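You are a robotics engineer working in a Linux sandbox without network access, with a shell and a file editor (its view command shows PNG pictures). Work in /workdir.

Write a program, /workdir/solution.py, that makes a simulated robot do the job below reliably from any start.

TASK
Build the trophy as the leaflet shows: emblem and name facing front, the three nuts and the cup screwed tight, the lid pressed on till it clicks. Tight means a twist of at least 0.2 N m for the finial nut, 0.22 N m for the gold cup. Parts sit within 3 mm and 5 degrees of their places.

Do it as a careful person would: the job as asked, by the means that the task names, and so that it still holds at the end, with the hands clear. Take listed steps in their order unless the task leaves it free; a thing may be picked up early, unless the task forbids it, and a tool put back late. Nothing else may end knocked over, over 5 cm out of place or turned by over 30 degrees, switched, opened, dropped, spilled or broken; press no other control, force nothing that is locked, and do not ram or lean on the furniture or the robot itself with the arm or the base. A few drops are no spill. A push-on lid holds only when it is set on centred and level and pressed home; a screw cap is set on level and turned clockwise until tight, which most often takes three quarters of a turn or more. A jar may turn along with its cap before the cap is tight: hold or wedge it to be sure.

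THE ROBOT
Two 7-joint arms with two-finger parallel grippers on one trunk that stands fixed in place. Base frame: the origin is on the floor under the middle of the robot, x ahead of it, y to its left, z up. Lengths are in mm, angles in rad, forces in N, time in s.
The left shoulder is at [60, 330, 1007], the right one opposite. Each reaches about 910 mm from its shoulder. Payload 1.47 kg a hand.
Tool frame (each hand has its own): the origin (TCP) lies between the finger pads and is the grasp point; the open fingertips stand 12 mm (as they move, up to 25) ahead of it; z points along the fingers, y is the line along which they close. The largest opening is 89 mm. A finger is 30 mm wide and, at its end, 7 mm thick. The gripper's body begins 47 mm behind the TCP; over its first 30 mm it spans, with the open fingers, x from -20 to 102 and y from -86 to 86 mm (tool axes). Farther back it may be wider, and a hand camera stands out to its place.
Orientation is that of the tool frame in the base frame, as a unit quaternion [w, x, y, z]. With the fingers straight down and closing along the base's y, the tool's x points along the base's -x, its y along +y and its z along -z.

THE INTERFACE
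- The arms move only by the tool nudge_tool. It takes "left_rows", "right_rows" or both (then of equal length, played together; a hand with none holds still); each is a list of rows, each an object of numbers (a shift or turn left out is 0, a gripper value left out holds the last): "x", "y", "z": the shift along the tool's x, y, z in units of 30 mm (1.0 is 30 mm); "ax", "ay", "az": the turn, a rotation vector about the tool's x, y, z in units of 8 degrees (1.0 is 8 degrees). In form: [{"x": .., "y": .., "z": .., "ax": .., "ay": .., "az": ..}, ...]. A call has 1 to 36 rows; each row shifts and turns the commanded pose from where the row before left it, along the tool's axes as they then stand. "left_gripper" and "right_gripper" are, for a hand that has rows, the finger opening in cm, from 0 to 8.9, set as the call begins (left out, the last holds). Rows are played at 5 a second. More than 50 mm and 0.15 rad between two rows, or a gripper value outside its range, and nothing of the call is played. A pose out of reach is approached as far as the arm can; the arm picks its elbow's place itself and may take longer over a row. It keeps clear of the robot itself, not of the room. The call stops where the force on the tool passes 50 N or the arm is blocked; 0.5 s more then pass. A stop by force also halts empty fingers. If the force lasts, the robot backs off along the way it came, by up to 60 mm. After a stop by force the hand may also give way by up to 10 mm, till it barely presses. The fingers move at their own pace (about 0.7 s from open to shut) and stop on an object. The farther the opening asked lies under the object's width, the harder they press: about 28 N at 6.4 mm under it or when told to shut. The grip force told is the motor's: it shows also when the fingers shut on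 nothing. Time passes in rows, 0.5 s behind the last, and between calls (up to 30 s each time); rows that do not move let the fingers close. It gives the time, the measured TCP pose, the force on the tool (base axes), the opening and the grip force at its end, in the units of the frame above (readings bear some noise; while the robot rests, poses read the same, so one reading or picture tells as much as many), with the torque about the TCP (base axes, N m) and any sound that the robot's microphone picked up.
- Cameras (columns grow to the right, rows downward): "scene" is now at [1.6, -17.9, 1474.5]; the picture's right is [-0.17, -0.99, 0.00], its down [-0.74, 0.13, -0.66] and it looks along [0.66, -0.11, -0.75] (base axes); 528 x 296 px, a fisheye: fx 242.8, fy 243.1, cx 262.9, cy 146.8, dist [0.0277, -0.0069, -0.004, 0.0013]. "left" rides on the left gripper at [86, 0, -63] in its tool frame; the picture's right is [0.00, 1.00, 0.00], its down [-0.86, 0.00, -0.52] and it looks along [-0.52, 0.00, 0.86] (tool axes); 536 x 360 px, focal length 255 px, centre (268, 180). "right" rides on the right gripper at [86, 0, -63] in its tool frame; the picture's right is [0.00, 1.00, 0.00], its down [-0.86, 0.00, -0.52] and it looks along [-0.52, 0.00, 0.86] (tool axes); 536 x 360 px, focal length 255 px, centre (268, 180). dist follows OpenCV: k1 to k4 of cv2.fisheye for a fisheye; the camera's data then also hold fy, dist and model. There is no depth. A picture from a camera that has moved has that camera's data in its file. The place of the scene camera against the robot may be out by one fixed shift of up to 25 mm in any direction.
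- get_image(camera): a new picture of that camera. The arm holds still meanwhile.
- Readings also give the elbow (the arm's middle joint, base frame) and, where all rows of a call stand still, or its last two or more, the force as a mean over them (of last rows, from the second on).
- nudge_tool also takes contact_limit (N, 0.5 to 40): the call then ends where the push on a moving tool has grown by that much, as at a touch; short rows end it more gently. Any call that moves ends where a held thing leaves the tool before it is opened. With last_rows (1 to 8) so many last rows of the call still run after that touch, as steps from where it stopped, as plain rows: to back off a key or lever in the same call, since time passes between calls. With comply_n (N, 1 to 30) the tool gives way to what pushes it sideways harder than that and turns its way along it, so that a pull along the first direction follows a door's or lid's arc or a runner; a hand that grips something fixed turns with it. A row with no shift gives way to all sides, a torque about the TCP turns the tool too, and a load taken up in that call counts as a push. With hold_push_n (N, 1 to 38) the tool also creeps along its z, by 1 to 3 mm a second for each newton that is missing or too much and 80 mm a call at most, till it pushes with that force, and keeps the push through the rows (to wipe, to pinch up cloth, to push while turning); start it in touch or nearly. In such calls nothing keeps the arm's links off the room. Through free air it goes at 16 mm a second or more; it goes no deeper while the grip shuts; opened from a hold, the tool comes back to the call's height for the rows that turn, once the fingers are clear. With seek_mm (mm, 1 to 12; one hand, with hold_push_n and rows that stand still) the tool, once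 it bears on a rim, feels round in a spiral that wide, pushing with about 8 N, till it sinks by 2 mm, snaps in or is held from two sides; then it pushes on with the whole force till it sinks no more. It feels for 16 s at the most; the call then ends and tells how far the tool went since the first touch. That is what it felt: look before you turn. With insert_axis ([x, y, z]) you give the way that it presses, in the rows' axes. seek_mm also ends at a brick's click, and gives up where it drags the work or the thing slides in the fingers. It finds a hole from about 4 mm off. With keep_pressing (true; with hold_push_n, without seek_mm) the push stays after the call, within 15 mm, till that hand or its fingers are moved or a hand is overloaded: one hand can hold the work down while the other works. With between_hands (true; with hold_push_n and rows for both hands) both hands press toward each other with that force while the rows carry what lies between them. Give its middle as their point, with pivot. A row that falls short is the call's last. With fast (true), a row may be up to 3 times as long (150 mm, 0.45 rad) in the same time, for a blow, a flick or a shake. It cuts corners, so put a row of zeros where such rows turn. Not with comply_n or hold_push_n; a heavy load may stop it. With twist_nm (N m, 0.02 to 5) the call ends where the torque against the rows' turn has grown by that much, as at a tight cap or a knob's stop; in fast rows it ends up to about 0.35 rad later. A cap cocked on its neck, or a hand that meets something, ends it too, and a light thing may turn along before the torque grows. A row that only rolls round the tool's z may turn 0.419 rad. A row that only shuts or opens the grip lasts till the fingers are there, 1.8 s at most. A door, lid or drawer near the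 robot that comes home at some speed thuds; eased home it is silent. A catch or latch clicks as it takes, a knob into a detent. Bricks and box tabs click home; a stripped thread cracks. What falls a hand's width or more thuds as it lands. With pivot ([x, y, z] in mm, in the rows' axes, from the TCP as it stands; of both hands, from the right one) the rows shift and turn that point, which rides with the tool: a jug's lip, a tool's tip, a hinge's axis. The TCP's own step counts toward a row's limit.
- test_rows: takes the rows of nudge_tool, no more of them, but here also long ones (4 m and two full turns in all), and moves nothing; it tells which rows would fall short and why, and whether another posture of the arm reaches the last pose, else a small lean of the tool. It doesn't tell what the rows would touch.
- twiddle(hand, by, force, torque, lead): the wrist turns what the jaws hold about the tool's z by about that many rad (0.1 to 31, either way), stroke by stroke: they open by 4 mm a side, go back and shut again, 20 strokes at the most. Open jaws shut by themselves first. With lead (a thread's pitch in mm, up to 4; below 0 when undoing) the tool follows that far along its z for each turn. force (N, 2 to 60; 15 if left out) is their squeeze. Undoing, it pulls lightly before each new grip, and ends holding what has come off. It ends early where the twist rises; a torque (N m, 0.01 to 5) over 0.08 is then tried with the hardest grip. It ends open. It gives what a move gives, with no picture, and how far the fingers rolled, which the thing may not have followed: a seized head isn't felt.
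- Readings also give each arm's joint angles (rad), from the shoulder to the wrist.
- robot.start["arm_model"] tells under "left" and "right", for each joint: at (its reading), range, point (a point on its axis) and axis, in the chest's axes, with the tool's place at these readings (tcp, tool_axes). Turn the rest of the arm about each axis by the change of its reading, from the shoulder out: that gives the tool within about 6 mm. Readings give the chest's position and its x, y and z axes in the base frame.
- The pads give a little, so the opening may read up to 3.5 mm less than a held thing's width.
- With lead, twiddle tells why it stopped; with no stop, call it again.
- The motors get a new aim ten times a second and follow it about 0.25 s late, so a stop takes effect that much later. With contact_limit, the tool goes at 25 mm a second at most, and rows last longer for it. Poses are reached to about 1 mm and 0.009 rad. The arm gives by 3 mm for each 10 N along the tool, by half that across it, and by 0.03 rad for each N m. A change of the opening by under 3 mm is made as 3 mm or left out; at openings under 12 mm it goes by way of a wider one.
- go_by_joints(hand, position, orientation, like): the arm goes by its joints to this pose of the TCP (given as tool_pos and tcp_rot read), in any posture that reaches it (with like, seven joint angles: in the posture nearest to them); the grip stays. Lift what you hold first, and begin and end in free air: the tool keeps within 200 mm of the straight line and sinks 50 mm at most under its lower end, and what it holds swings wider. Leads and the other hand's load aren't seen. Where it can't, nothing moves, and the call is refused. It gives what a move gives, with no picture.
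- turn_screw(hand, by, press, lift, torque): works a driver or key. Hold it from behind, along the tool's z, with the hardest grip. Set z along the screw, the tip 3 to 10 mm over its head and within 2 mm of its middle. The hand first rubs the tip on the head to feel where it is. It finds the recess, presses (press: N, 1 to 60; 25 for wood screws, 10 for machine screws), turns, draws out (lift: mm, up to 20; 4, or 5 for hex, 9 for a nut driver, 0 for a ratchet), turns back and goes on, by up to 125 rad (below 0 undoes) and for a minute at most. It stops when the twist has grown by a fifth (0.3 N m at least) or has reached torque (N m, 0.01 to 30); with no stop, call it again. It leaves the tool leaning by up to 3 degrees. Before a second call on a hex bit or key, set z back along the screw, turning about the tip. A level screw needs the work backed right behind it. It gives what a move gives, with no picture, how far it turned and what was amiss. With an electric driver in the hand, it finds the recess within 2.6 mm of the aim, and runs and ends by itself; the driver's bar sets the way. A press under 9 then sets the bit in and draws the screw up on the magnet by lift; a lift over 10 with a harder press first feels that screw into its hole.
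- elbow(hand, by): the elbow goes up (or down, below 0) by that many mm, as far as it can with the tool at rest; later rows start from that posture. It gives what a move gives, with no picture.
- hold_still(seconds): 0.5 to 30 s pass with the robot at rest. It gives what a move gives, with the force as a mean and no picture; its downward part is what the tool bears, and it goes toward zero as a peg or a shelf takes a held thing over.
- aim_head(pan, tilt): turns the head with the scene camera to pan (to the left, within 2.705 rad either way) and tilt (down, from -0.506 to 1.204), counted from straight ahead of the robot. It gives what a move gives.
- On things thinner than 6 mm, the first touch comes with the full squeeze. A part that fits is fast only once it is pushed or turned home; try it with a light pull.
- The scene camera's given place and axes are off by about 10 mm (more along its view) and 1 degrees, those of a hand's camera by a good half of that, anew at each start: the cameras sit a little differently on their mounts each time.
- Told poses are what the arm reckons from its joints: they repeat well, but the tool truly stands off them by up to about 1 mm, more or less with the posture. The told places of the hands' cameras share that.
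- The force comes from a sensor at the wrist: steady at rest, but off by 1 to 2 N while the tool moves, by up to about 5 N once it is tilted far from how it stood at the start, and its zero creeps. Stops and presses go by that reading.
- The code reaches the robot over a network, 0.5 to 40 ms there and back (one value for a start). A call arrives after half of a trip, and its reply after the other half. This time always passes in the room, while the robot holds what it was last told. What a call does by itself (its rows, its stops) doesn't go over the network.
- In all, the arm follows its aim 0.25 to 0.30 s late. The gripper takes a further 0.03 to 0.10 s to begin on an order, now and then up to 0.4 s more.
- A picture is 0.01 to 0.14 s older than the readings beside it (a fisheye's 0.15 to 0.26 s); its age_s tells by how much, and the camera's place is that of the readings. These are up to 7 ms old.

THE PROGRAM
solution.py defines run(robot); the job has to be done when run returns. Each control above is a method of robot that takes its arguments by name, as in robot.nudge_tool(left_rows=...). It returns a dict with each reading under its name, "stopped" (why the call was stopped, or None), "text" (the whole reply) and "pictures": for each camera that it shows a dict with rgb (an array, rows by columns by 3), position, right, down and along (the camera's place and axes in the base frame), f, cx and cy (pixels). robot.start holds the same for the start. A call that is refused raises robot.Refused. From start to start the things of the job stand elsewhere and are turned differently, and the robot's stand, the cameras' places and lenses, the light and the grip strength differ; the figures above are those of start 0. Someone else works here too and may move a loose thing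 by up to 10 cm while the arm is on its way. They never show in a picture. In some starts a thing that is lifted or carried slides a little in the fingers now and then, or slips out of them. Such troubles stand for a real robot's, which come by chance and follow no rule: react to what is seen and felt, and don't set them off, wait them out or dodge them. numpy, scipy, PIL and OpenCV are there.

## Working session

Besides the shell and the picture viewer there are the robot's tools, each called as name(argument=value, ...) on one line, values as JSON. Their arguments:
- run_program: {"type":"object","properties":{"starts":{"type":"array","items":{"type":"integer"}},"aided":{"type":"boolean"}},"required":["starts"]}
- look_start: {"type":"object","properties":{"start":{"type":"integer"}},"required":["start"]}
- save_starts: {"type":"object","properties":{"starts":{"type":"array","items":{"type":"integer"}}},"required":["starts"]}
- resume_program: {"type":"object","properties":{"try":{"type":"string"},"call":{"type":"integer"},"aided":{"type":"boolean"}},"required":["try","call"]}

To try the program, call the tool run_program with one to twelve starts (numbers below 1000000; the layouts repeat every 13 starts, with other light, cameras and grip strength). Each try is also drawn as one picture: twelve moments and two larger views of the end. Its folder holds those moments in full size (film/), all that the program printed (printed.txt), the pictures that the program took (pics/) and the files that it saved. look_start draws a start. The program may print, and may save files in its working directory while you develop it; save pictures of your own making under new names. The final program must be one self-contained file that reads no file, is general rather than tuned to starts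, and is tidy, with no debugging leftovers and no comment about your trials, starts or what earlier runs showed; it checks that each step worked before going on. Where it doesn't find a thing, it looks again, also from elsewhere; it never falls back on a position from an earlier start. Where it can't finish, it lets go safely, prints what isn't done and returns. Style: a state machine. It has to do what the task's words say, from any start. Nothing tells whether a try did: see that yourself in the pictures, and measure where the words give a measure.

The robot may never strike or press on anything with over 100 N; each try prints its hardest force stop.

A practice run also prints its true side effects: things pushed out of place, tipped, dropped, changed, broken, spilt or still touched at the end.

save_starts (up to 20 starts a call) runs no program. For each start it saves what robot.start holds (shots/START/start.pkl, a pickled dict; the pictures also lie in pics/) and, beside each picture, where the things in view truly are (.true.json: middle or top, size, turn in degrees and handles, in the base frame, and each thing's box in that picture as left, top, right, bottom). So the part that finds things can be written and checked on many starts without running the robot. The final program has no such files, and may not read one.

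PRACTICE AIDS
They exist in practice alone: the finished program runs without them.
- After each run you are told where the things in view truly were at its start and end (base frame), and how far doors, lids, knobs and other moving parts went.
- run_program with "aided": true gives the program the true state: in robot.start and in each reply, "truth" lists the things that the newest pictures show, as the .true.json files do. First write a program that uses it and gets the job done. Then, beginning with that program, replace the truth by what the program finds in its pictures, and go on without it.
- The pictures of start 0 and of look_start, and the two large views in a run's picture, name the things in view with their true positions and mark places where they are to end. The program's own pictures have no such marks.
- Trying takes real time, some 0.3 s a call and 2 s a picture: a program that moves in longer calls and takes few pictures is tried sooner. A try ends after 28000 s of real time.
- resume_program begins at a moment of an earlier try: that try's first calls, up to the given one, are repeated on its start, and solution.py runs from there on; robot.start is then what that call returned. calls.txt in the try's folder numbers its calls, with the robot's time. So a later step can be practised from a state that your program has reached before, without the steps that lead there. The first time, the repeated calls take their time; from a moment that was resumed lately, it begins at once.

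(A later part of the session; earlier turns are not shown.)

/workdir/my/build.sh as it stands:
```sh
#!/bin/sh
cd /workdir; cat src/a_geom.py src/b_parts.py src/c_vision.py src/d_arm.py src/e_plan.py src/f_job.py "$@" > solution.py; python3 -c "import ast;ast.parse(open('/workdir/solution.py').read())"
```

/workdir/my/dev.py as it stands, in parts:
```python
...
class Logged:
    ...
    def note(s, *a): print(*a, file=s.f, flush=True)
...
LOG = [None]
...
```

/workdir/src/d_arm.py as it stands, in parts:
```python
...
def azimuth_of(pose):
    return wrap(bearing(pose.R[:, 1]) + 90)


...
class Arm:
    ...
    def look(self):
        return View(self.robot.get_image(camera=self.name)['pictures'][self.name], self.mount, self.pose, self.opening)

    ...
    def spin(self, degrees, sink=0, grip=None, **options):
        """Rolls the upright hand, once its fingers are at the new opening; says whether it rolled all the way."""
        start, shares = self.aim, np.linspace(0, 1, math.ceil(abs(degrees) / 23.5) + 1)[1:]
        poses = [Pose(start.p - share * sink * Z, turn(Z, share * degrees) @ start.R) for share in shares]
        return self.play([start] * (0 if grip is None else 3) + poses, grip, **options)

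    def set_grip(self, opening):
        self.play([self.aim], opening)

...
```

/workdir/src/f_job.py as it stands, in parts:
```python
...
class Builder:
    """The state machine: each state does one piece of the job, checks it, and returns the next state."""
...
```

```bash
cd /workdir && cat src/d_arm.py && cat my/x135.py && cat my/dev.py && ls runs | tail -20
```

```text
# ---------------------------------------------------------------- the arms

class Trouble(Exception):
    """A step went wrong, in a way that a fresh look and another try may mend."""


class Slip(Trouble):
    """The held part has left the fingers."""


def pointing(azimuth, tilt=0):
    """Tool axes: fingers down, the camera toward the azimuth, the fingertips swung toward it by the tilt."""
    return turn(Z, azimuth) @ turn(Y, -tilt) @ np.diag([1.0, -1, -1])


def azimuth_of(pose):
    return wrap(bearing(pose.R[:, 1]) + 90)


def tilt_of(R):
    return math.degrees(math.atan2(R[2, 0], -R[2, 2]))


def between(a, b, share):
    """A pose on the way from a to b; the wrist never rolls through the back, where its joint ends."""
    first, last = azimuth_of(a), azimuth_of(b)
    A, B = turn(Z, -first) @ a.R, turn(Z, -last) @ b.R
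    rest = A @ Rotation.from_rotvec(share * rotvec(A.T @ B)).as_matrix()
    return Pose(a.p + share * (b.p - a.p), turn(Z, first + share * (last - first)) @ rest)


def hand_boxes(opening):
    """The hand as boxes in the tool's frame (middles, half sizes); y counts as its absolute value."""
    half, tip = opening / 2, fingertip(opening)
    spans = np.array([[(-16, 16), (half, half + 8), (tip - 15, tip)],
                      [(-16, 16), (half, half + 14), (tip - 38, tip - 15)],
                      [(-16, 16), (half, half + 26), (tip - 52, tip - 38)],
                      [(-16, 16), (half, half + 38), (tip - 60, tip - 52)],
                      [(-15, 15), (half, half + 44), (tip - 66, tip - 60)],
                      [(-15, 15), (half, half + 50), (tip - 100, tip - 66)],
                      [(-20, 20), (-53, 53), (-77, -47)],
                      [(20, 106), (-16, 16), (-100, -47)],
                      [(-56, -40), (-30, 30), (-130, -88)],
                      [(-40, 40), (-53, 53), (-300, -77)]])
    return spans.mean(2), np.diff(spans, axis=2)[..., 0] / 2


def clearance(tool, opening, points):
    """The least distance from the hand to the points."""
    local = tool.inverse(points)
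    local = local[(abs(local[:, :2]) < 135).all(1) & (local[:, 2] < 55)]
    local[:, 1] = abs(local[:, 1])
    middles, halves = hand_boxes(opening)
    beyond = abs(local[:, None] - middles) - halves
    distances = np.linalg.norm(np.maximum(beyond, 0), axis=2) + np.minimum(beyond.max(2), 0)
    return distances.min(initial=25)


def underhang(R, opening):
    """How far the hand, with these axes, reaches below its TCP; behind the fingertips, with some to spare."""
    middles, halves = hand_boxes(opening)
    lows = middles[:, 0] * R[2, 0] + middles[:, 2] * R[2, 2] - middles[:, 1] * abs(R[2, 1]) - halves @ abs(R[2])
    return -min(lows[0], lows[2:].min() - 4)


class Arm:
    """One arm: its readings, the pose it was last told, its camera and what it holds."""

    POSTURE = [0, 0.2, 0, 1.7, 0, 1.2, 0]
    UPPER, FORE, SPAN = 297.6, 351.2, 638  # the two long links, and the most that the wrist gets from the shoulder

    def __init__(self, robot, name):
        self.robot, self.name, self.side = robot, name, 1 if name == 'left' else -1
        self.shoulder = np.array([60, 330 * self.side, 1007])
        self.rest = Pose((590, 520 * self.side, 1020), pointing(0))
        self.mount = Mount()
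        self.load = None  # the held thing, with its pose in the tool's frame
        self.gripped = 0  # the opening on it
        self.read(robot.start)
        self.aim = self.pose

    def read(self, reply):
        w, x, y, z = reply[self.name + '_tcp_rot']
        self.pose = Pose(reply[self.name + '_tool_pos'], Rotation.from_quat([x, y, z, w]).as_matrix())
        self.opening, self.joints = reply[self.name + '_width'], reply[self.name + '_joint angles']
        self.force, self.moment = np.array(reply[self.name + '_force']), np.array(reply[self.name + '_moment'])
        self.stopped, self.text = reply['stopped'] or '', reply['text']

    def look(self):
        return View(self.robot.get_image(camera=self.name)['pictures'][self.name], self.mount, self.pose, self.opening)

    def take(self, load):
        self.load, self.gripped = load, self.opening

    @property
    def held(self):
        return Thing(self.load.shape, self.pose @ self.load.pose)

    @property
    def contorted(self):
        return abs(self.joints[2]) > 1.1 or abs(self.joints[4]) > 2 or self.joints[5] < 0.05

    def wrist(self, pose):
        """Where the wrist stands from the shoulder, for a pose of the tool."""
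        along, out = pose.R[:, 2], (pose.p - self.shoulder) * (1, 1, 0)
        across = out - (out @ along) * along
        return pose.p - 246.6 * along - 76 * across / np.linalg.norm(across) - self.shoulder

    def room(self, pose, opening, points):
        """The least distance from the hand or the wrist to the points."""
        to_wrist = np.linalg.norm(points - self.shoulder - self.wrist(pose), axis=1).min()
        return min(clearance(pose, opening, points), to_wrist - 75)

    def radial(self, point):
        return bearing(point - self.shoulder)

    def azimuths(self, point):
        """The least and the greatest azimuth to which the wrist rolls at a point."""
        return max(self.radial(point) - 148, -167), min(self.radial(point) + 148, 167)

    def underside(self, pose):
        """The direction, square to the forearm, in which the wrist usually bends."""
        wrist = self.wrist(pose)
        span = np.linalg.norm(wrist)
        drop = math.acos(np.clip((self.FORE ** 2 + span ** 2 - self.UPPER ** 2) / (2 * self.FORE * span), -1, 1))
        drop += math.radians(12.75) - math.atan2(wrist[2], flat(wrist))
        return -math.sin(drop) * wrist * (1, 1, 0) / flat(wrist) - math.cos(drop) * Z

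    def spare_bend(self, pose):
        """By how many degrees the wrist stays clear of the straight line, where it would flip."""
        return math.degrees(math.asin(np.clip(pose.R[:, 2] @ self.underside(pose), -1, 1))) - 8

    def slack(self, pose):
        """How far (mm) a pose lies inside the arm's reach."""
        least, most = self.azimuths(pose.p)
        if not least <= azimuth_of(pose) <= most:
            return -1
        return min(self.SPAN - np.linalg.norm(self.wrist(pose)), 3 * self.spare_bend(pose))

    def within_reach(self, pose):
        """The pose, bent down and drawn toward the shoulder as far as it has to be."""
        for _ in range(2):
            axis = np.cross(pose.R[:, 2], self.underside(pose))
            pose = Pose(pose.p, turn(axis / np.linalg.norm(axis), max(-self.spare_bend(pose), 0)) @ pose.R)
        wrist = self.wrist(pose)
        excess = flat(wrist) - math.sqrt(max(self.SPAN ** 2 - wrist[2] ** 2, 0))
        return pose.shifted(-max(excess, 0) * wrist * (1, 1, 0) / flat(wrist))

    def play(self, poses, grip=None, **options):
        """Plays one row for each pose; says whether all were played."""
        if grip is not None:
            options[self.name + '_gripper'] = float(np.clip(grip, 0, 89)) / 10
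        for first in range(0, len(poses), 36):
            rows = []
            for pose in poses[first:first + 36]:
                step = self.aim.inverse @ pose
                values = (*step.p / 30, *rotvec(step.R) / math.radians(8))
                rows.append(dict(zip(('x', 'y', 'z', 'ax', 'ay', 'az'), map(float, values))))
                self.aim = pose
            self.read(self.robot.nudge_tool(**{self.name + '_rows': rows}, **options))
            if "on the row's line" in self.stopped:
                self.aim = Pose((*self.aim.p[:2], self.pose.p[2]), self.aim.R)
            elif self.stopped or 'hold_push_n' in options or 'out of reach' in self.text:
                self.aim = self.pose
            if self.load and abs(self.opening - self.gripped) > 3.5:
                raise Slip(f'the {self.load.shape.name} left the fingers')
            if self.stopped:
                return False
        return True

    def line(self, goal, step, start=None, degrees=7.5):
        """Poses from the start to the goal, at most a step (mm) and so many degrees apart."""
        start = start or self.aim
        swing = abs(azimuth_of(goal) - azimuth_of(start))
        bend = math.degrees(np.linalg.norm(rotvec(between(start, goal, 0.01).R.T @ start.R))) * 100
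        count = math.ceil(max(np.linalg.norm(goal.p - start.p) / step, max(swing, bend) / degrees, 1))
        return [between(start, goal, (i + 1) / count) for i in range(count)]

    def follow(self, poses, grip=None):
        """Goes through free air."""
        rows = [row for a, b in zip([self.aim] + poses, poses) for row in self.line(b, 45, a, 8.4)]
        played = self.play(rows, grip)
        off = rows[-1].inverse @ self.pose
        if not played or np.linalg.norm(off.p) + 100 * np.linalg.norm(rotvec(off.R)) > 12:
            self.aim = self.pose
            raise Trouble(f'the {self.name} arm did not get where it was sent: {self.stopped or "out of reach"}')
        self.aim = between(self.aim, self.pose, 0.3)

    def move(self, goal, step=15):
        self.follow(self.line(goal, step))

    def settle(self, goal, within=0.6):
        """Goes to a pose nearby and takes out what the joints' friction leaves over."""
        self.move(goal, step=12)
        for _ in range(3):
            miss, skew = goal.p - self.pose.p, rotvec(goal.R @ self.pose.R.T)
            if flat(miss) < within and np.linalg.norm(skew) < 0.01:
                break
            self.play([self.aim.twisted(0.7 * miss, 0.5 * skew, self.aim.p)])

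    def lower(self, by, force, step=2.5):
        """Goes straight down till it has gone so far or meets the force; says whether it met it."""
        return not self.play(self.line(self.aim.shifted(-by * Z), step), contact_limit=force)

    def nudge(self, by):
        self.play([self.aim.shifted(by)])

    def spin(self, degrees, sink=0, grip=None, **options):
        """Rolls the upright hand, once its fingers are at the new opening; says whether it rolled all the way."""
        start, shares = self.aim, np.linspace(0, 1, math.ceil(abs(degrees) / 23.5) + 1)[1:]
        poses = [Pose(start.p - share * sink * Z, turn(Z, share * degrees) @ start.R) for share in shares]
        return self.play([start] * (0 if grip is None else 3) + poses, grip, **options)

        self.play([self.aim], opening)

    def twiddle(self, **options):
        self.read(self.robot.twiddle(hand=self.name, **options))
        self.aim = self.pose

    def go_by_joints(self, pose):
        x, y, z, w = map(float, Rotation.from_matrix(pose.R).as_quat())
        self.read(self.robot.go_by_joints(hand=self.name, position=pose.p.tolist(), orientation=[w, x, y, z],
                                          like=self.POSTURE))
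        self.aim = self.pose

def run(robot):
    import types
    r = LOG[0] = Logged(robot); r.troubles = 0; b = Builder(r); arm = b.arm = b.arms[1]
    def tr(*names):
        arm.look(); r.note('   ', [(o['name'], o['centre'], o['yaw'], o['tilt']) for o in r.truth if o['name'] in names])
    b.plan = types.SimpleNamespace(step=STEPS[17], grip=GRIPS[CUP])
    while not b.twist_cup():
        while b.wind() == b.wind: pass
    tr('trophy deck', 'name plate')
    for sink in 0, 2:
        arm.set_grip(68.8); arm.set_grip(40.8)
        for i in range(6): arm.spin(-1.2, sink=sink * (i in (1, 2)))
        tr('trophy deck', 'name plate')
    arm.set_grip(78)


# ---------------------------------------------------------------- development only
import pickle, os, re, time, io
class Logged:
    def __init__(s, robot, n=0):
        s._r = robot; s.n = n; s.start = robot.start; s.Refused = robot.Refused; s.last = {k: v for k, v in robot.start.items() if k not in ('pictures', 'arm_model')}; s.f = open('log.txt', 'a'); s.truth = None
    def note(s, *a): print(*a, file=s.f, flush=True)
    def __getattr__(s, name):
        def call(**kw):
            try: r = getattr(s._r, name)(**kw)
            except s.Refused as e: s.n += 1; s.note(s.n, 'REFUSED', name, e); raise
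            s.n += 1
            if name == 'get_image':
                pic = dict(r['pictures'][kw['camera']]); s.truth = r.get('truth')
                pickle.dump((pic, s.truth, s.last), open('p%04d_%s.pkl' % (s.n, kw['camera']), 'wb')); s.note(s.n, 'picture', kw['camera'])
            elif 'left_tool_pos' in r:
                s.last = {k: v for k, v in r.items() if k != 'pictures'}
                h = kw.get('hand') or ('left' if 'left_rows' in kw else 'right')
                o = {k: (len(v) if k.endswith('rows') else v if isinstance(v, (bool, str)) else np.round(v, 2).tolist()) for k, v in kw.items() if k not in ('hand', 'orientation', 'like', 'insert_axis')}
                s.note(s.n, name[:2], h[0], ' '.join('%s=%s' % (k.replace(h + '_', '')[:5], v) for k, v in o.items()), '>', r[h + '_tool_pos'], 'F', r[h + '_force'], 'Mz', r[h + '_moment'][2], 'w', r[h + '_width'], 't', r['t'], words(r))
            return r
        return call
def words(r):
    t = ' '.join(l for l in r['text'].split('\n') if not re.match(r'(\w+ joints allow a turn about the tool.s z of|\w+_mean force|t|left_\w+|right_\w+|left_joint angles|right_joint angles|chest \w+|head pan, tilt|truth):', l))
    t = re.sub(r"stopped in row (\d+) \(\w+ hand\): the force on the tool changed by as much as was asked; the commanded pose now lies on the row's line, as far along as the tool got", r'TOUCH\1', t)
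    return t.replace('; the commanded pose is now the measured one', '')[:300]
def _known():
    k = {n: v for n, v in globals().items() if isinstance(v, (type, Shape))}
    k.update({'step%d' % i: v for i, v in enumerate(STEPS)}); k.update({'grip ' + sh.name: v for sh, v in GRIPS.items()}); k.update({'shift ' + sh.name: v for sh, v in SHIFTING_GRIPS.items()})
    return k
def dump_state(b, state):
    ids = {id(v): n for n, v in _known().items() if not isinstance(v, type) or v.__module__ == __name__}; ids[id(b.robot)] = 'robot'
    class P(pickle.Pickler):
        def persistent_id(s, o): return ids.get(id(o))
    with open('s%04d_%s.pkl' % (b.robot.n, state), 'wb') as f: P(f).dump((b.robot.n, state, b.__dict__))
def load_state(f, robot):
    k = _known(); k['robot'] = robot
    class U(pickle.Unpickler):
        def persistent_load(s, n): return k[n]
    return U(open(f, 'rb')).load()
LOG = [None]
_fit = fit
def fit(views, things, *a, **k):
    before = [t.pose for t in things]; out = _fit(views, things, *a, **k)
    import sys; who = sys._getframe(1).f_code.co_name
    if LOG[0] and who in ('locate', 'shows', 'check_hold') and len(views) == 1:
        t = things[0]; tr = [o for o in (LOG[0].truth or []) if np.linalg.norm(np.array(o['centre']) - t.middle) < 25]
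        LOG[0].note('   ', who, t.shape.name, '%.2f/%d' % out[0], 'at', t.middle.round(1), 'yaw %.1f lean %.1f' % (t.pose.yaw, t.pose.lean), 'moved', (t.pose.p - before[0].p).round(1), [(o['centre'], o['yaw'], o['tilt']) for o in tr[:1]] or '')
    return out
STATES = 'ready take_stock inspect choose drag fetch set_down offer slot_in slide_on start_thread wind tighten press regrip check_plate right_plate back_off lose recover park give_up'.split()
def desc(t): return '%s %s lean %.0f top>%.0f yaw %.0f' % (t.shape.name, t.middle.round(1), t.pose.lean, bearing(t.pose.R[:, 2]), t.pose.yaw)
def near(p, d=25): return [(o['name'], o['centre'], o['yaw'], o['tilt']) for o in (LOG[0].truth or []) if np.linalg.norm(np.array(o['centre']) - p) < d][:1] or ''
_examine = examine
def examine(views, spot, shapes, known, table, least):
    t = _examine(views, spot, shapes, known, table, least)
    LOG[0].note('    examine', spot.round(), [s.name for s in shapes], '->', t and desc(t), near(t.middle if t else spot)); return t
def _wrap(name):
    f = getattr(Builder, name)
    def g(self):
        r = self.robot; p = self.plan
        if name in ('choose', 'recover', 'lose', 'offer', 'inspect', 'tighten', 'take_stock'): dump_state(self, name)
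        if name in ('choose', 'take_stock') and (time.time() - T0 > LIMIT or r.troubles > TROUBLES): r.note('!! CAPPED'); print('CAPPED'); return None
        extra = ''
        if name == 'fetch':
            g_ = p.place @ p.hold.inverse
            extra = '%s %s | w %.1f az %.0f tilt %.0f -> %s' % (p.arm.name, desc(p.thing), p.grip.width, azimuth_of(p.tool), tilt_of(p.tool.R), p.step.name if p.step else '%s az %.0f tilt %.0f lean %.0f hold %s' % (p.place.p[:2].round(), azimuth_of(g_), tilt_of(g_.R), p.place.lean, p.hold(getattr(p.grip, 'centre', 0 * Z)).round(1)))
        if name != 'wind' or not self.strokes: r.note('==', name, '[%d]' % len(self.bench.fitted), extra, '' if name not in ('choose',) else 'real %.0f' % (time.time() - T0))
        if name == 'choose' and HOOK: 
            alt = HOOK(self)
            if alt is not True: return alt
        try: nxt = f(self)
        except Trouble as e: r.troubles += 1; r.note('!! TROUBLE', e); raise
        if name == 'take_stock': r.note('   stock', self.bench.table, len(self.bench.loose), 'fallen', [desc(t) for t in self.bench.fallen()], 'missing', [k.name for k in self.bench.missing()])
        return nxt
    setattr(Builder, name, g)
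for _n in STATES:
    if hasattr(Builder, _n): _wrap(_n)
T0 = time.time(); HOOK = None; RESUME = None; LIMIT = 7000; TROUBLES = 10
def run(robot):
    r = LOG[0] = Logged(robot); r.troubles = 0; b = Builder(r)
    if RESUME:
        r.n, name, d = load_state(RESUME, r); b.__dict__.update(d); b.bench.__dict__.setdefault('seated', d.get('seated')); b.detours = 0; b.ready = getattr(b, name)
    try: b.run()
    except Exception:
        import traceback; r.note('!! CRASH', traceback.format_exc()); raise
    r.note('END real %.0f cpu %.0f' % (time.time() - T0, time.process_time()))
044_start128
045_start128
046_start129
046_start130
046_start131
046_start132
046_start133
046_start134
046_start135
046_start136
046_start137
046_start138
046_start139
046_start140
047_start135
047_start136
047_start140
048_start135
049_start136
050_start135
```

```bash
cd /workdir && diff <(cat src/a_geom.py src/b_parts.py src/c_vision.py src/d_arm.py src/e_plan.py src/f_job.py) my/final_c.py; cat src/b_parts.py
```

```text
769d768
<                       [(-56, -40), (-30, 30), (-130, -88)],
1489c1488
< CUP_TWIST, STEADY_CUP_TWIST = 0.4, 0.27  # N m, in one reading and in four running; the task asks for 0.22
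---
> CUP_TWIST = 0.4  # N m; the task asks for 0.22
1650,1654c1649,1650
<         """Turns the cup a little further, in small steps; says whether it got tight.
< 
<         Once the twist rises, the hand also bears down, so that the trophy does not turn along on the table.
<         """
<         arm, width, twists = self.arm, self.plan.grip.width, [0]
---
>         """Turns the cup a little further, in small steps; says whether it got tight."""
>         arm, width = self.arm, self.plan.grip.width
1656c1652
<         zero, weight = arm.moment[2], arm.force[2]
---
>         zero = arm.moment[2]
1659,1661c1655,1656
<             arm.spin(-1.2, sink=2 if twists[-1] > 0.2 and arm.force[2] - weight < 8 else 0)
<             twists.append(arm.moment[2] - zero)
<             if twists[-1] >= CUP_TWIST or min(twists[-4:]) >= STEADY_CUP_TWIST:
---
>             arm.spin(-1.2)
>             if arm.moment[2] - zero >= CUP_TWIST:


# ---------------------------------------------------------------- the parts

class Shape:
    """A kind of thing: convex solids and flat holes, each with its tint.

    Its origin is the middle of its underside; x points to the rear of the trophy.
    The first `marks` solids make the blob of colour by which it is found.
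    `period` is the turn (degrees) after which it looks the same, 0 if it is round.
    `face` is the blue print on its front, if it has one; `reversible` tells that it looks the same upside down.
    """

    def __init__(self, name, solids, holes=(), period=0, marks=None, face=None, reversible=False):
        self.name, self.solids, self.holes, self.period = name, list(solids), list(holes), period
        self.face, self.reversible = face, reversible
        self.marks = [points for _, points in self.solids[:marks]]
        self.tint = self.solids[0][0]
        self.tints = {tint for tint, _ in self.solids if tint} | ({'blue'} if face is not None else set())
        self.points = np.vstack([points for _, points in self.solids])
        self.height = self.points[:, 2].max()
        self.radius = np.hypot(*self.points[:, :2].T).max()

    def skin(self):
        return np.vstack([skin(points) for _, points in self.solids])


class Thing:
    """A shape at a place."""

    def __init__(self, shape, pose):
        self.shape, self.pose = shape, pose

    @property
    def middle(self):
        return self.pose(Z * self.shape.height / 2)

    @property
    def skin(self):
        return self.pose(self.shape.skin)

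    @property
    def solids(self):
        return [self.pose(points) for _, points in self.shape.solids]

    @property
    def bottom(self):
        return self.pose(self.shape.points)[:, 2].min()

    def flipped(self, axis):
        """The thing after half a turn about one of its own axes."""
        return Thing(self.shape, self.pose.twisted(0, np.pi * self.pose.R @ axis, self.middle))


def laid(shape, spot, R):
    """The pose in which a shape with these axes touches the table at a spot."""
    return Pose(spot - R @ (Z * shape.height / 2) * (1, 1, 0) - (shape.points @ R[2]).min() * Z, R)


def all_ways_round(thing, step):
    """A standing thing in all the turns that can be told apart, so many degrees from one to the next."""
    period = thing.shape.period
    return [Thing(thing.shape, upright(thing.pose.p, yaw - period / 2)) for yaw in range(0, period, step)]


def tube(name, tint, *profile):
    height = profile[-1][1]
    return Shape(name, [(tint, lathe(*profile))], [('dark', lathe((4.7, height))), ('dark', lathe((4.7, 0)))],
                 reversible=len(profile) == 2)


SLAB_TOP, DECK_TOP, ROD_TOP, SLOT_X = 29, 132.5, 141, -74.3
RODS = [turn(Z, a) @ (58 * X) for a in (0, -120, 120)]  # rear, right, left

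BASE = Shape('base', [('gold', box((-16.5, 16.5), (-16.5, 16.5), (SLAB_TOP, 36.5))),
                      ('gold', box((SLOT_X - 7.8, SLOT_X + 7.8), (-45.7, 45.7), (SLAB_TOP, 36.5))),
                      ('dark', box((-88, 82), (-80.6, 80.6), (3, SLAB_TOP)))]
             + [(None, lathe((4, SLAB_TOP), (4, ROD_TOP), at=rod, sides=12)) for rod in RODS], period=360, marks=1)
DECK = Shape('deck', [('gold', lathe((17.4, 9.5), (17.4, 24.5))), ('dark', lathe((79.6, 0), (79.6, 9.5), sides=72)),
                      (None, lathe((4, 24.5), (4, 68), sides=12))],
             [('dark', lathe((5.3, 9.5), at=rod)) for rod in RODS], period=120, marks=1)
RING = tube('ring', 'gold', (17.9, 0), (17.9, 11.7))
BLUE_COLUMN = tube('blue column', 'blue', (13.5, 0), (13.5, 69.8))
GREEN_COLUMN = tube('green column', 'green', (13.5, 0), (13.5, 69.8))
STEM = tube('stem', 'blue', (15.4, 0), (15.4, 5), (11.6, 25.8))
COLLAR = tube('collar', 'green', (15.2, 0), (15.2, 9.7))
NUT = Shape('nut', [('gold', lathe((13.1, 0), (13.1, 12.2), (2, 26)))])
LID = Shape('lid', [('gold', lathe((30.2, 4.8), (30.2, 8), (10, 18))), ('gold', lathe((7.3, 18), (7.3, 32), (4, 37))),
                    ('gold', lathe((26, 0), (26, 4.8)))])
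HANDLE = (25, 25), (40, 31), (52, 47), (52, 54), (47, 62.5), (30, 60)
CUP = Shape('cup', [('gold', lathe((14, 15), (26, 32), (29, 44), (30.5, 66))), ('gold', lathe((16, 0), (11, 15)))]
            + [('gold', np.array([(x, s * r, z) for x in (-2.5, 2.5) for r, z in HANDLE])) for s in (1, -1)],
            period=180)
MEDALLION = Shape('medallion', [('gold', lathe((21, -4.5), (21, 4.5))[:, [2, 0, 1]] + 35.7 * Z),
                                ('gold', box((-11, 11), (-11, 11), (0, 15)))],
                  period=180, face=lathe((16, -4.5))[:, [2, 0, 1]] + 35.7 * Z)
PLATE = Shape('name plate', [('inked', box((-2, 2), (-40, 40), (0, 34)))], period=180,
              face=box([-2], (-35, 35), (10, 29)), reversible=True)
HOLDER = Shape('plate holder', [('gold', box((-19, 19), (-51, 51), (0, 6))),
                                ('gold', box((-7, 7), (-45, 45), (6, 15)))], period=180)
FULL_HOLDER = Shape('name plate in its holder', HOLDER.solids + [('gold', PLATE.points + 6 * Z)], period=180)

KIT = {BASE: 1, HOLDER: 1, PLATE: 1, MEDALLION: 1, RING: 6, GREEN_COLUMN: 1, BLUE_COLUMN: 2, DECK: 1, NUT: 3,
       STEM: 1, COLLAR: 1, CUP: 1, LID: 1}
LANDMARKS = RING, GREEN_COLUMN, BLUE_COLUMN, NUT, STEM, COLLAR, LID
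LAID_OUT = BASE, FULL_HOLDER, MEDALLION, DECK, CUP, *LANDMARKS  # as the things stand at first
```

```bash
cd /workdir && sed -n 470,552p runs/046_start135/calls.txt | cut -c1-220; ls runs/046_start135 runs/047_start135 runs/048_start135 runs/050_start135
```

```text
470 948.3 s get_image
471 949.1 s nudge_tool
472 950.0 s nudge_tool
473 952.9 s nudge_tool
474 953.6 s nudge_tool
475 956.4 s nudge_tool
476 957.1 s nudge_tool
477 957.9 s nudge_tool
478 962.0 s nudge_tool
479 963.4 s nudge_tool
480 965.5 s nudge_tool
481 968.7 s nudge_tool
482 970.1 s nudge_tool
483 973.3 s nudge_tool
484 976.6 s nudge_tool
485 978.0 s nudge_tool
486 981.2 s nudge_tool
487 984.4 s nudge_tool
488 985.8 s nudge_tool
489 988.7 s nudge_tool
490 992.0 s nudge_tool
491 993.5 s nudge_tool
492 996.4 s nudge_tool
493 999.9 s nudge_tool
494 1001.3 s nudge_tool
495 1004.5 s nudge_tool
496 1007.8 s nudge_tool
497 1009.2 s nudge_tool
498 1012.4 s nudge_tool
499 1015.5 s nudge_tool
500 1017.0 s nudge_tool
501 1019.1 s nudge_tool
502 1020.1 s nudge_tool
503 1021.0 s nudge_tool
504 1021.8 s nudge_tool
505 1022.5 s nudge_tool
506 1023.3 s nudge_tool
507 1024.0 s nudge_tool
508 1024.8 s nudge_tool
509 1025.5 s nudge_tool
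510 1026.3 s nudge_tool
511 1027.0 s nudge_tool
512 1027.8 s nudge_tool
513 1028.5 s nudge_tool
514 1029.2 s nudge_tool
515 1030.0 s nudge_tool
516 1030.8 s nudge_tool
517 1031.5 s nudge_tool
518 1032.2 s nudge_tool
519 1033.0 s nudge_tool
520 1033.8 s nudge_tool
521 1034.5 s nudge_tool
522 1035.2 s nudge_tool
523 1036.0 s nudge_tool
524 1036.7 s nudge_tool
525 1037.5 s nudge_tool
526 1038.2 s nudge_tool
527 1039.0 s nudge_tool
528 1039.7 s nudge_tool
529 1041.7 s nudge_tool
530 1045.2 s nudge_tool
531 1046.6 s nudge_tool
532 1048.1 s nudge_tool
533 1049.1 s nudge_tool
534 1050.0 s nudge_tool
535 1050.8 s nudge_tool
536 1051.5 s nudge_tool
537 1052.3 s nudge_tool
538 1053.0 s nudge_tool
539 1053.8 s nudge_tool
540 1054.5 s nudge_tool
541 1055.2 s nudge_tool
542 1056.0 s nudge_tool
543 1056.8 s nudge_tool
544 1057.5 s nudge_tool
545 1058.2 s nudge_tool
546 1059.2 s nudge_tool
547 1060.2 s nudge_tool
548 1064.1 s nudge_tool
549 1064.2 s get_image
550 1068.8 s nudge_tool
551 1068.8 s get_image
552 1069.8 s nudge_tool
runs/046_start135:
calls.txt
film
film.png
pics
printed.txt
solution.py

runs/047_start135:
calls.txt
film
film.png
log.txt
p0004_left.pkl
p0006_left.pkl
p0008_left.pkl
p0010_left.pkl
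p0012_left.pkl
p0014_left.pkl
p0017_right.pkl
p0019_right.pkl
p0021_right.pkl
p0023_right.pkl
p0025_right.pkl
p0027_right.pkl
p0029_right.pkl
p0038_right.pkl
p0040_right.pkl
p0042_right.pkl
p0044_right.pkl
p0046_right.pkl
p0048_right.pkl
p0051_left.pkl
p0053_left.pkl
p0055_left.pkl
p0057_left.pkl
p0059_left.pkl
p0061_left.pkl
p0064_right.pkl
p0066_right.pkl
p0069_right.pkl
p0073_right.pkl
p0085_right.pkl
p0087_right.pkl
p0089_right.pkl
p0092_left.pkl
p0104_left.pkl
p0107_left.pkl
p0110_left.pkl
p0113_right.pkl
p0125_right.pkl
p0127_right.pkl
p0129_right.pkl
p0131_right.pkl
p0133_right.pkl
p0145_right.pkl
p0148_left.pkl
p0150_left.pkl
p0156_left.pkl
p0165_left.pkl
p0167_left.pkl
p0173_left.pkl
p0194_left.pkl
p0196_left.pkl
p0211_left.pkl
p0213_left.pkl
p0220_left.pkl
p0222_left.pkl
p0224_left.pkl
p0226_left.pkl
p0228_left.pkl
p0230_left.pkl
p0233_right.pkl
p0235_right.pkl
p0237_right.pkl
p0239_right.pkl
p0241_right.pkl
p0243_right.pkl
p0246_left.pkl
p0248_left.pkl
p0251_left.pkl
p0255_left.pkl
p0257_left.pkl
p0275_left.pkl
p0277_left.pkl
p0291_left.pkl
p0293_left.pkl
p0299_left.pkl
p0309_left.pkl
p0311_left.pkl
p0317_left.pkl
p0325_left.pkl
p0327_left.pkl
p0333_left.pkl
p0341_left.pkl
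p0343_left.pkl
p0356_left.pkl
p0358_left.pkl
p0374_left.pkl
p0376_left.pkl
p0392_left.pkl
p0395_right.pkl
p0397_right.pkl
p0412_right.pkl
p0414_right.pkl
p0444_right.pkl
p0446_right.pkl
p0477_right.pkl
p0479_right.pkl
p0512_right.pkl
p0514_right.pkl
p0529_right.pkl
p0531_right.pkl
p0544_right.pkl
p0546_right.pkl
p0552_right.pkl
p0560_right.pkl
p0562_right.pkl
p0564_right.pkl
p0566_right.pkl
p0572_right.pkl
p0613_right.pkl
p0615_right.pkl
p0632_right.pkl
p0635_right.pkl
pics
printed.txt
s0002_take_stock.pkl
s0027_choose.pkl
s0027_inspect.pkl
s0033_lose.pkl
s0035_take_stock.pkl
s0069_choose.pkl
s0069_inspect.pkl
s0089_choose.pkl
s0110_choose.pkl
s0129_choose.pkl
s0145_choose.pkl
s0154_offer.pkl
s0162_inspect.pkl
s0165_choose.pkl
s0171_offer.pkl
s0191_inspect.pkl
s0194_choose.pkl
s0200_offer.pkl
s0209_inspect.pkl
s0211_choose.pkl
s0216_recover.pkl
s0217_take_stock.pkl
s0251_choose.pkl
s0251_inspect.pkl
s0261_offer.pkl
s0273_inspect.pkl
s0275_choose.pkl
s0281_offer.pkl
s0289_inspect.pkl
s0291_choose.pkl
s0297_offer.pkl
s0307_inspect.pkl
s0309_choose.pkl
s0315_offer.pkl
s0323_inspect.pkl
s0325_choose.pkl
s0331_offer.pkl
s0339_inspect.pkl
s0341_choose.pkl
s0347_offer.pkl
s0354_inspect.pkl
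s0356_choose.pkl
s0362_offer.pkl
s0372_inspect.pkl
s0374_choose.pkl
s0380_offer.pkl
s0390_inspect.pkl
s0392_choose.pkl
s0401_offer.pkl
s0410_inspect.pkl
s0412_choose.pkl
s0418_offer.pkl
s0439_tighten.pkl
s0442_inspect.pkl
s0444_choose.pkl
s0450_offer.pkl
s0471_tighten.pkl
s0474_inspect.pkl
s0477_choose.pkl
s0483_offer.pkl
s0507_tighten.pkl
s0510_inspect.pkl
s0512_choose.pkl
s0518_offer.pkl
s0527_inspect.pkl
s0529_choose.pkl
s0535_offer.pkl
s0542_inspect.pkl
s0544_choose.pkl
s0564_choose.pkl
s0570_offer.pkl
s0603_tighten.pkl
s0611_inspect.pkl
s0613_choose.pkl
s0619_offer.pkl
s0630_inspect.pkl
solution.py

runs/048_start135:
calls.txt
film
film.png
log.txt
p0001_right.pkl
p0009_right.pkl
p0015_right.pkl
p0021_right.pkl
p0027_right.pkl
p0033_right.pkl
pics
printed.txt
solution.py

runs/050_start135:
calls.txt
film
film.png
log.txt
p0035_right.pkl
p0044_right.pkl
p0053_right.pkl
pics
printed.txt
solution.py
```

```bash
cd /workdir && cut -c1-230 runs/050_start135/log.txt
```

```text
1 nu r rows=1 gripp=6.88 > [634.5, -53.2, 986.6] F [0.6, 0.5, 0.1] Mz 0.02 w 68.8 t 1020.0 
2 nu r rows=1 gripp=4.08 > [634.5, -53.1, 986.8] F [-1.1, -0.5, 2.7] Mz 0.05 w 60.8 t 1021.0 
3 nu r rows=1 > [634.4, -53.1, 986.7] F [1.0, 0.3, 1.3] Mz 0.05 w 60.8 t 1021.8 
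4 nu r rows=1 > [634.4, -53.1, 986.7] F [2.2, 1.5, 0.0] Mz 0.0 w 60.8 t 1022.5 
5 nu r rows=1 > [634.4, -53.1, 986.6] F [0.1, 1.0, 0.0] Mz 0.01 w 60.8 t 1023.2 
6 nu r rows=1 > [634.5, -53.1, 986.6] F [-1.4, -0.4, 1.6] Mz 0.07 w 60.8 t 1024.0 
7 nu r rows=1 > [634.5, -53.1, 986.6] F [-0.8, -0.4, 2.0] Mz 0.06 w 60.8 t 1024.8 
8 nu r rows=1 > [634.5, -53.1, 986.5] F [1.6, 0.2, 0.7] Mz 0.06 w 60.8 t 1025.5 
9 nu r rows=1 > [634.5, -53.1, 986.5] F [0.9, 1.3, 0.1] Mz -0.02 w 60.8 t 1026.3 
10 nu r rows=1 > [634.5, -53.1, 986.5] F [0.4, 1.1, 0.3] Mz 0.01 w 60.8 t 1027.0 
11 nu r rows=1 > [634.5, -53.1, 986.4] F [1.6, 1.0, 0.0] Mz 0.06 w 60.8 t 1027.8 
12 nu r rows=1 > [634.5, -53.2, 986.4] F [0.4, 1.1, -0.2] Mz 0.02 w 60.8 t 1028.5 
13 nu r rows=1 > [634.5, -53.1, 986.4] F [0.5, 1.3, 0.0] Mz -0.01 w 60.8 t 1029.2 
14 nu r rows=1 > [634.5, -53.2, 986.4] F [0.2, 1.1, -0.1] Mz 0.02 w 60.8 t 1030.0 
15 nu r rows=1 > [634.5, -53.2, 986.4] F [0.9, 1.2, 0.0] Mz -0.02 w 60.8 t 1030.8 
16 nu r rows=1 > [634.5, -53.2, 986.3] F [0.5, 1.1, -0.1] Mz -0.03 w 60.8 t 1031.5 
17 nu r rows=1 > [634.5, -53.2, 986.3] F [1.6, 1.6, -0.1] Mz -0.03 w 60.8 t 1032.2 
18 nu r rows=1 > [634.5, -53.2, 986.3] F [2.3, 1.2, 0.1] Mz 0.0 w 60.8 t 1033.0 
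19 nu r rows=1 > [634.5, -53.2, 986.3] F [0.6, 0.2, 1.6] Mz 0.06 w 60.8 t 1033.8 
20 nu r rows=1 > [634.5, -53.2, 986.3] F [-0.7, 1.1, 0.0] Mz 0.04 w 60.8 t 1034.5 
21 nu r rows=1 > [634.5, -53.2, 986.3] F [0.8, 0.2, 1.2] Mz 0.07 w 60.8 t 1035.2 
22 nu r rows=1 > [634.5, -53.2, 986.3] F [1.1, 1.3, 0.0] Mz -0.03 w 60.8 t 1036.0 
23 nu r rows=1 > [634.6, -53.2, 986.3] F [-0.5, -0.5, 1.8] Mz 0.06 w 60.8 t 1036.7 
24 nu r rows=1 > [634.5, -53.2, 986.3] F [1.2, -0.4, 1.0] Mz 0.05 w 60.8 t 1037.5 
25 nu r rows=1 > [634.5, -53.2, 986.3] F [2.5, 0.5, 0.0] Mz -0.02 w 60.8 t 1038.2 
26 nu r rows=1 > [634.6, -53.2, 986.3] F [-1.1, -0.9, 0.7] Mz 0.07 w 60.8 t 1039.0 
27 nu r rows=1 > [634.6, -53.2, 986.3] F [-0.5, 0.7, 0.0] Mz 0.03 w 60.8 t 1039.7 
== wind [0]  
28 nu r rows=7 twist=0.13 gripp=4.08 > [634.6, -53.8, 985.8] F [-0.8, -0.5, 0.9] Mz 0.03 w 60.8 t 1041.7 
29 nu r rows=12 gripp=7.78 > [635.0, -53.6, 1008.4] F [0.7, 0.3, -0.3] Mz 0.02 w 77.6 t 1045.0 
30 nu r rows=4 conta=5 > [634.2, -53.7, 986.4] F [0.7, 0.5, -0.1] Mz 0.02 w 77.6 t 1046.5 
31 nu r rows=11 twist=0.13 gripp=4.08 > [634.7, -53.8, 986.5] F [2.3, 1.9, 0.0] Mz -0.47 w 58.9 t 1048.2 stopped in row 6 (right hand): the torque grew by the amount asked
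32 nu r rows=1 gripp=6.88 > [634.7, -53.9, 986.4] F [0.9, 0.5, 0.2] Mz 0.02 w 69.1 t 1049.2 
33 nu r rows=1 gripp=4.08 > [634.7, -53.8, 986.5] F [2.3, 2.2, 0.4] Mz -0.1 w 59.2 t 1050.2 
34 nu r rows=1 > [634.7, -53.8, 986.4] F [0.2, -0.5, 1.9] Mz 0.43 w 58.9 t 1050.9 
35 picture right
    [('name plate', [562.0, -53.0, 786.0], -91.0, 0), ('trophy deck', [635.0, -54.0, 897.0], -91.0, 0)]
36 nu r rows=1 gripp=6.88 > [634.6, -53.7, 986.4] F [0.6, 0.3, 0.0] Mz 0.02 w 69.1 t 1052.0 
37 nu r rows=1 gripp=4.08 > [634.7, -53.8, 986.5] F [2.6, 1.9, 0.0] Mz 0.0 w 58.9 t 1052.9 
38 nu r rows=1 > [634.7, -53.8, 986.4] F [-1.1, -1.5, 2.5] Mz 0.48 w 58.9 t 1053.7 
39 nu r rows=1 > [634.6, -53.8, 986.3] F [1.9, 0.0, 0.9] Mz 0.79 w 58.9 t 1054.4 
40 nu r rows=1 > [634.6, -53.7, 986.3] F [0.1, -0.7, 0.2] Mz 0.87 w 58.9 t 1055.2 
41 nu r rows=1 > [634.6, -53.7, 986.2] F [2.3, 0.2, 1.2] Mz 0.84 w 59.2 t 1055.9 
42 nu r rows=1 > [634.6, -53.7, 986.1] F [0.1, -1.4, 2.3] Mz 1.06 w 59.2 t 1056.6 
43 nu r rows=1 > [634.4, -53.5, 986.1] F [0.3, -0.6, 0.8] Mz 1.06 w 59.2 t 1057.4 
44 picture right
    [('name plate', [562.0, -53.0, 786.0], -91.0, 0), ('trophy deck', [635.0, -54.0, 897.0], -91.0, 0)]
45 nu r rows=1 gripp=6.88 > [634.5, -53.6, 986.1] F [0.8, 0.5, 0.0] Mz 0.01 w 68.5 t 1058.4 
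46 nu r rows=1 gripp=4.08 > [634.4, -53.5, 986.3] F [2.3, 1.5, 0.0] Mz 0.03 w 59.5 t 1059.6 
47 nu r rows=1 > [634.4, -53.5, 986.2] F [-0.5, -1.0, 0.8] Mz 0.73 w 59.5 t 1060.3 
48 nu r rows=1 > [634.2, -53.3, 986.1] F [-0.3, -1.0, 3.6] Mz 0.99 w 59.5 t 1061.1 
49 nu r rows=1 > [634.2, -53.0, 986.1] F [-0.4, -0.6, 4.5] Mz 0.94 w 60.0 t 1061.8 
50 nu r rows=1 > [634.3, -53.1, 986.0] F [-0.5, -1.0, 4.2] Mz 0.88 w 60.0 t 1062.6 
51 nu r rows=1 > [634.3, -53.1, 985.8] F [-0.6, -0.9, 4.0] Mz 0.84 w 60.5 t 1063.3 
52 nu r rows=1 > [634.2, -53.0, 985.6] F [-0.2, -0.6, 4.3] Mz 0.84 w 60.5 t 1064.1 
53 picture right
    [('name plate', [562.0, -53.0, 786.0], -91.0, 0), ('trophy deck', [635.0, -54.0, 897.0], -91.0, 0)]
54 nu r rows=1 gripp=7.8 > [634.0, -53.1, 985.3] F [0.8, 0.5, 0.1] Mz 0.02 w 77.6 t 1065.5 
```

```bash
cd /workdir && cat > my/x135.py <<'EOF'

def run(robot):
    r = LOG[0] = Logged(robot); r.troubles = 0; b = Builder(r); arm = b.arm = b.arms[1]
    r.note('start', robot.start['text'][:900])
    def tr(*names):
        arm.look(); r.note('   az %.1f' % azimuth_of(arm.pose), [(o['name'], o['centre'], o['yaw'], o['tilt']) for o in r.truth if o['name'] in names or 'cup' in o['name']])
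    tr('trophy deck', 'name plate')
    arm.set_grip(68.8); arm.set_grip(40.8)
    for i in range(14):
        arm.spin(-1.2)
        if i % 2: tr('trophy deck', 'name plate')
    arm.set_grip(78)
    tr('trophy deck', 'name plate')
EOF
my/build.sh my/dev.py my/x135.py
```

```text
(no output)
```

resume_program(try="046_start135", call=532, aided=true)

```text
start 135: the program ran to its end; ended at 1062 s after 26 calls; force stops 0; side effects: none; picture: runs/051_start135/film.png
truly, at the start (base frame, mm): gold ring middle [603.0, 39.0, 746.0], turned -82.0 degrees; gold ring middle [629.0, 107.0, 746.0], turned -109.0 degrees; blue column middle [734.0, 136.0, 775.0], turned -103.0 degrees; gold ring middle [604.0, 183.0, 746.0], turned -89.0 degrees; gold ring middle [672.0, 173.0, 746.0], turned -83.0 degrees; blue column middle [745.0, 195.0, 775.0], turned -102.0 degrees; gold ring middle [616.0, 294.0, 746.0], turned -82.0 degrees; gold ring middle [614.0, 239.0, 746.0], turned -91.0 degrees; green column middle [739.0, 284.0, 775.0], turned -100.0 degrees; emblem medallion middle [698.0, 376.0, 768.0], turned -84.0 degrees; name plate middle [609.0, 385.0, 763.0], turned -110.0 degrees; trophy deck middle [782.0, -225.0, 774.0], turned -83.0 degrees; cup stem middle [628.0, -327.0, 753.0], turned -106.0 degrees; green collar middle [607.0, -445.0, 745.0], turned -96.0 degrees; finial nut middle [598.0, -131.0, 753.0], turned -113.0 degrees; finial nut middle [652.0, -179.0, 753.0], turned -93.0 degrees
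truly, at the end (base frame, mm): blue column middle [596.0, -97.0, 816.0], turned -99.0 degrees; blue column middle [615.0, 2.0, 816.0], turned -99.0 degrees; name plate middle [562.0, -39.0, 786.0], turned -101.0 degrees; trophy deck middle [634.0, -53.0, 897.0], turned -101.0 degrees; cup stem middle [634.0, -53.0, 900.0], turned -87.0 degrees; green collar middle [634.0, -53.0, 918.0], turned -62.0 degrees; finial nut middle [615.0, 2.0, 886.0], turned -120.0 degrees; finial nut middle [596.0, -96.0, 886.0], turned -20.0 degrees; gold cup middle [634.0, -53.0, 956.0], turned 18.0 degrees; cup lid middle [704.0, -424.0, 758.0], turned -68.0 degrees; trophy base middle [632.0, -52.0, 811.0], turned -101.0 degrees; plate holder middle [612.0, 385.0, 747.0], turned -110.0 degrees; leaflet middle [924.0, 329.0, 873.0], turned -99.0 degrees
```

```bash
cd /workdir && cut -c1-260 runs/051_start135/log.txt
```

```text
start t: 1048.1
left_tool_pos: [589.4, 519.8, 1020.0]
left_tcp_rot: [0.0, 1.0, 0.001, 0.001]
left_force: [-0.6, 0.2, 0.0]
left_moment: [-0.03, -0.09, 0.01]
left_width: 88.8
left_gripper_force: 0.1
left_joint angles: [-0.543, 0.3, 0.239, 1.515, -0.073, 1.333, -0.295]
left_elbow: [181.9, 389.0, 1271.9]
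right_tool_pos: [633.9, -52.2, 986.3]
right_tcp_rot: [-0.003, 0.24, 0.971, 0.001]
right_force: [-0.7, 1.8, 0.8]
right_moment: [-0.13, 0.17, 0.06]
right_width: 60.8
right_gripper_force: 28.1
right_joint angles: [0.126, 0.667, 0.534, 1.126, -0.319, 1.429, -2.047]
right_elbow: [272.1, -276.0, 1208.9]
right joints allow a turn about the tool's z of: [5.411, -1.047]
chest position: [-0.2, 0.1, 1007.0]
chest axes: [[1.0, 0.0, 0.0001], [0.0, 1.0, -0.0001], [-0.0001, 0.0001, 1.0]]
head pan, tilt: [-0.201, 1.004]
stopped in row 5 (right hand): the torque grew by the amount asked; the commanded pose is now 
1 picture right
   az 152.2 [('name plate', [562.0, -39.0, 786.0], -100.0, 0), ('trophy deck', [634.0, -53.0, 897.0], -101.0, 0), ('cup stem', [634.0, -53.0, 900.0], -87.0, 0), ('gold cup', [634.0, -53.0, 956.0], 32.0, 0), ('cup lid', [704.0, -424.0, 758.0], -68.0, 0)]
2 nu r rows=1 gripp=6.88 > [634.7, -53.6, 986.3] F [0.7, 0.4, 0.0] Mz 0.01 w 68.8 t 1049.2 
3 nu r rows=1 gripp=4.08 > [634.9, -52.9, 986.7] F [2.5, 2.9, 0.2] Mz 0.03 w 60.8 t 1050.1 
4 nu r rows=1 > [634.9, -53.0, 986.7] F [2.3, 2.8, 1.6] Mz 0.03 w 60.8 t 1050.8 
5 nu r rows=1 > [634.8, -53.0, 986.7] F [3.8, 4.1, 0.1] Mz 0.05 w 60.8 t 1051.6 
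6 picture right
   az 149.7 [('name plate', [562.0, -39.0, 786.0], -100.0, 0), ('trophy deck', [634.0, -53.0, 897.0], -101.0, 0), ('cup stem', [634.0, -53.0, 900.0], -87.0, 0), ('gold cup', [634.0, -53.0, 956.0], 27.0, 0), ('cup lid', [704.0, -424.0, 758.0], -68.0, 0)]
7 nu r rows=1 > [634.8, -53.0, 986.6] F [1.9, 2.8, 1.2] Mz 0.06 w 60.8 t 1052.4 
8 nu r rows=1 > [634.8, -53.0, 986.6] F [4.4, 4.9, 0.1] Mz 0.05 w 60.8 t 1053.2 
9 picture right
   az 147.5 [('name plate', [562.0, -39.0, 786.0], -100.0, 0), ('trophy deck', [634.0, -53.0, 897.0], -101.0, 0), ('cup stem', [634.0, -53.0, 900.0], -87.0, 0), ('gold cup', [634.0, -53.0, 956.0], 25.0, 0), ('cup lid', [704.0, -424.0, 758.0], -68.0, 0)]
10 nu r rows=1 > [634.8, -53.1, 986.6] F [4.5, 5.2, 0.1] Mz 0.06 w 60.8 t 1054.0 
11 nu r rows=1 > [634.8, -53.1, 986.6] F [1.2, 3.4, 2.1] Mz 0.04 w 60.8 t 1054.7 
12 picture right
   az 145.2 [('name plate', [562.0, -39.0, 786.0], -100.0, 0), ('trophy deck', [634.0, -53.0, 897.0], -101.0, 0), ('cup stem', [634.0, -53.0, 900.0], -87.0, 0), ('gold cup', [634.0, -53.0, 956.0], 23.0, 0), ('cup lid', [704.0, -424.0, 758.0], -68.0, 0)]
13 nu r rows=1 > [634.7, -53.1, 986.6] F [1.5, 3.5, 1.6] Mz 0.05 w 60.8 t 1055.5 
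14 nu r rows=1 > [634.7, -53.1, 986.6] F [3.0, 4.8, 0.2] Mz 0.07 w 60.8 t 1056.3 
15 picture right
   az 142.6 [('name plate', [562.0, -39.0, 786.0], -100.0, 0), ('trophy deck', [634.0, -53.0, 897.0], -101.0, 0), ('cup stem', [634.0, -53.0, 900.0], -87.0, 0), ('gold cup', [634.0, -53.0, 956.0], 20.0, 0), ('cup lid', [704.0, -424.0, 758.0], -68.0, 0)]
16 nu r rows=1 > [634.7, -53.1, 986.6] F [2.2, 3.0, 0.0] Mz 0.07 w 60.8 t 1057.1 
17 nu r rows=1 > [634.7, -53.2, 986.6] F [2.1, 3.0, 0.2] Mz 0.27 w 60.8 t 1057.9 
18 picture right
   az 140.5 [('name plate', [562.0, -39.0, 786.0], -100.0, 0), ('trophy deck', [634.0, -53.0, 897.0], -101.0, 0), ('cup stem', [634.0, -53.0, 900.0], -87.0, 0), ('gold cup', [634.0, -53.0, 956.0], 18.0, 0), ('cup lid', [704.0, -424.0, 758.0], -68.0, 0)]
19 nu r rows=1 > [634.7, -53.1, 986.6] F [1.2, 1.0, 0.2] Mz 0.78 w 60.8 t 1058.7 
20 nu r rows=1 > [634.1, -52.9, 986.7] F [1.5, 3.1, 0.0] Mz 0.77 w 60.8 t 1059.4 
21 picture right
   az 139.1 [('name plate', [562.0, -39.0, 786.0], -100.0, 0), ('trophy deck', [634.0, -53.0, 897.0], -101.0, 0), ('cup stem', [634.0, -53.0, 900.0], -87.0, 0), ('gold cup', [634.0, -53.0, 956.0], 18.0, 0), ('cup lid', [704.0, -424.0, 758.0], -68.0, 0)]
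22 nu r rows=1 > [633.7, -52.5, 986.6] F [-0.5, 2.8, 0.1] Mz 0.96 w 60.8 t 1060.2 
23 nu r rows=1 > [633.8, -52.5, 986.6] F [-0.8, 2.6, 0.2] Mz 1.24 w 60.8 t 1061.0 
24 picture right
   az 137.7 [('name plate', [562.0, -39.0, 786.0], -100.0, 0), ('trophy deck', [634.0, -53.0, 897.0], -101.0, 0), ('cup stem', [634.0, -53.0, 900.0], -87.0, 0), ('gold cup', [634.0, -53.0, 956.0], 18.0, 0), ('cup lid', [704.0, -424.0, 758.0], -68.0, 0)]
25 nu r rows=1 gripp=7.8 > [634.9, -54.1, 986.4] F [0.5, 1.4, -0.4] Mz 0.05 w 78.1 t 1062.0 
26 picture right
   az 135.2 [('name plate', [562.0, -39.0, 786.0], -101.0, 0), ('trophy deck', [634.0, -53.0, 897.0], -101.0, 0), ('cup stem', [634.0, -53.0, 900.0], -87.0, 0), ('gold cup', [634.0, -53.0, 956.0], 18.0, 0), ('cup lid', [704.0, -424.0, 758.0], -68.0, 0)]
```

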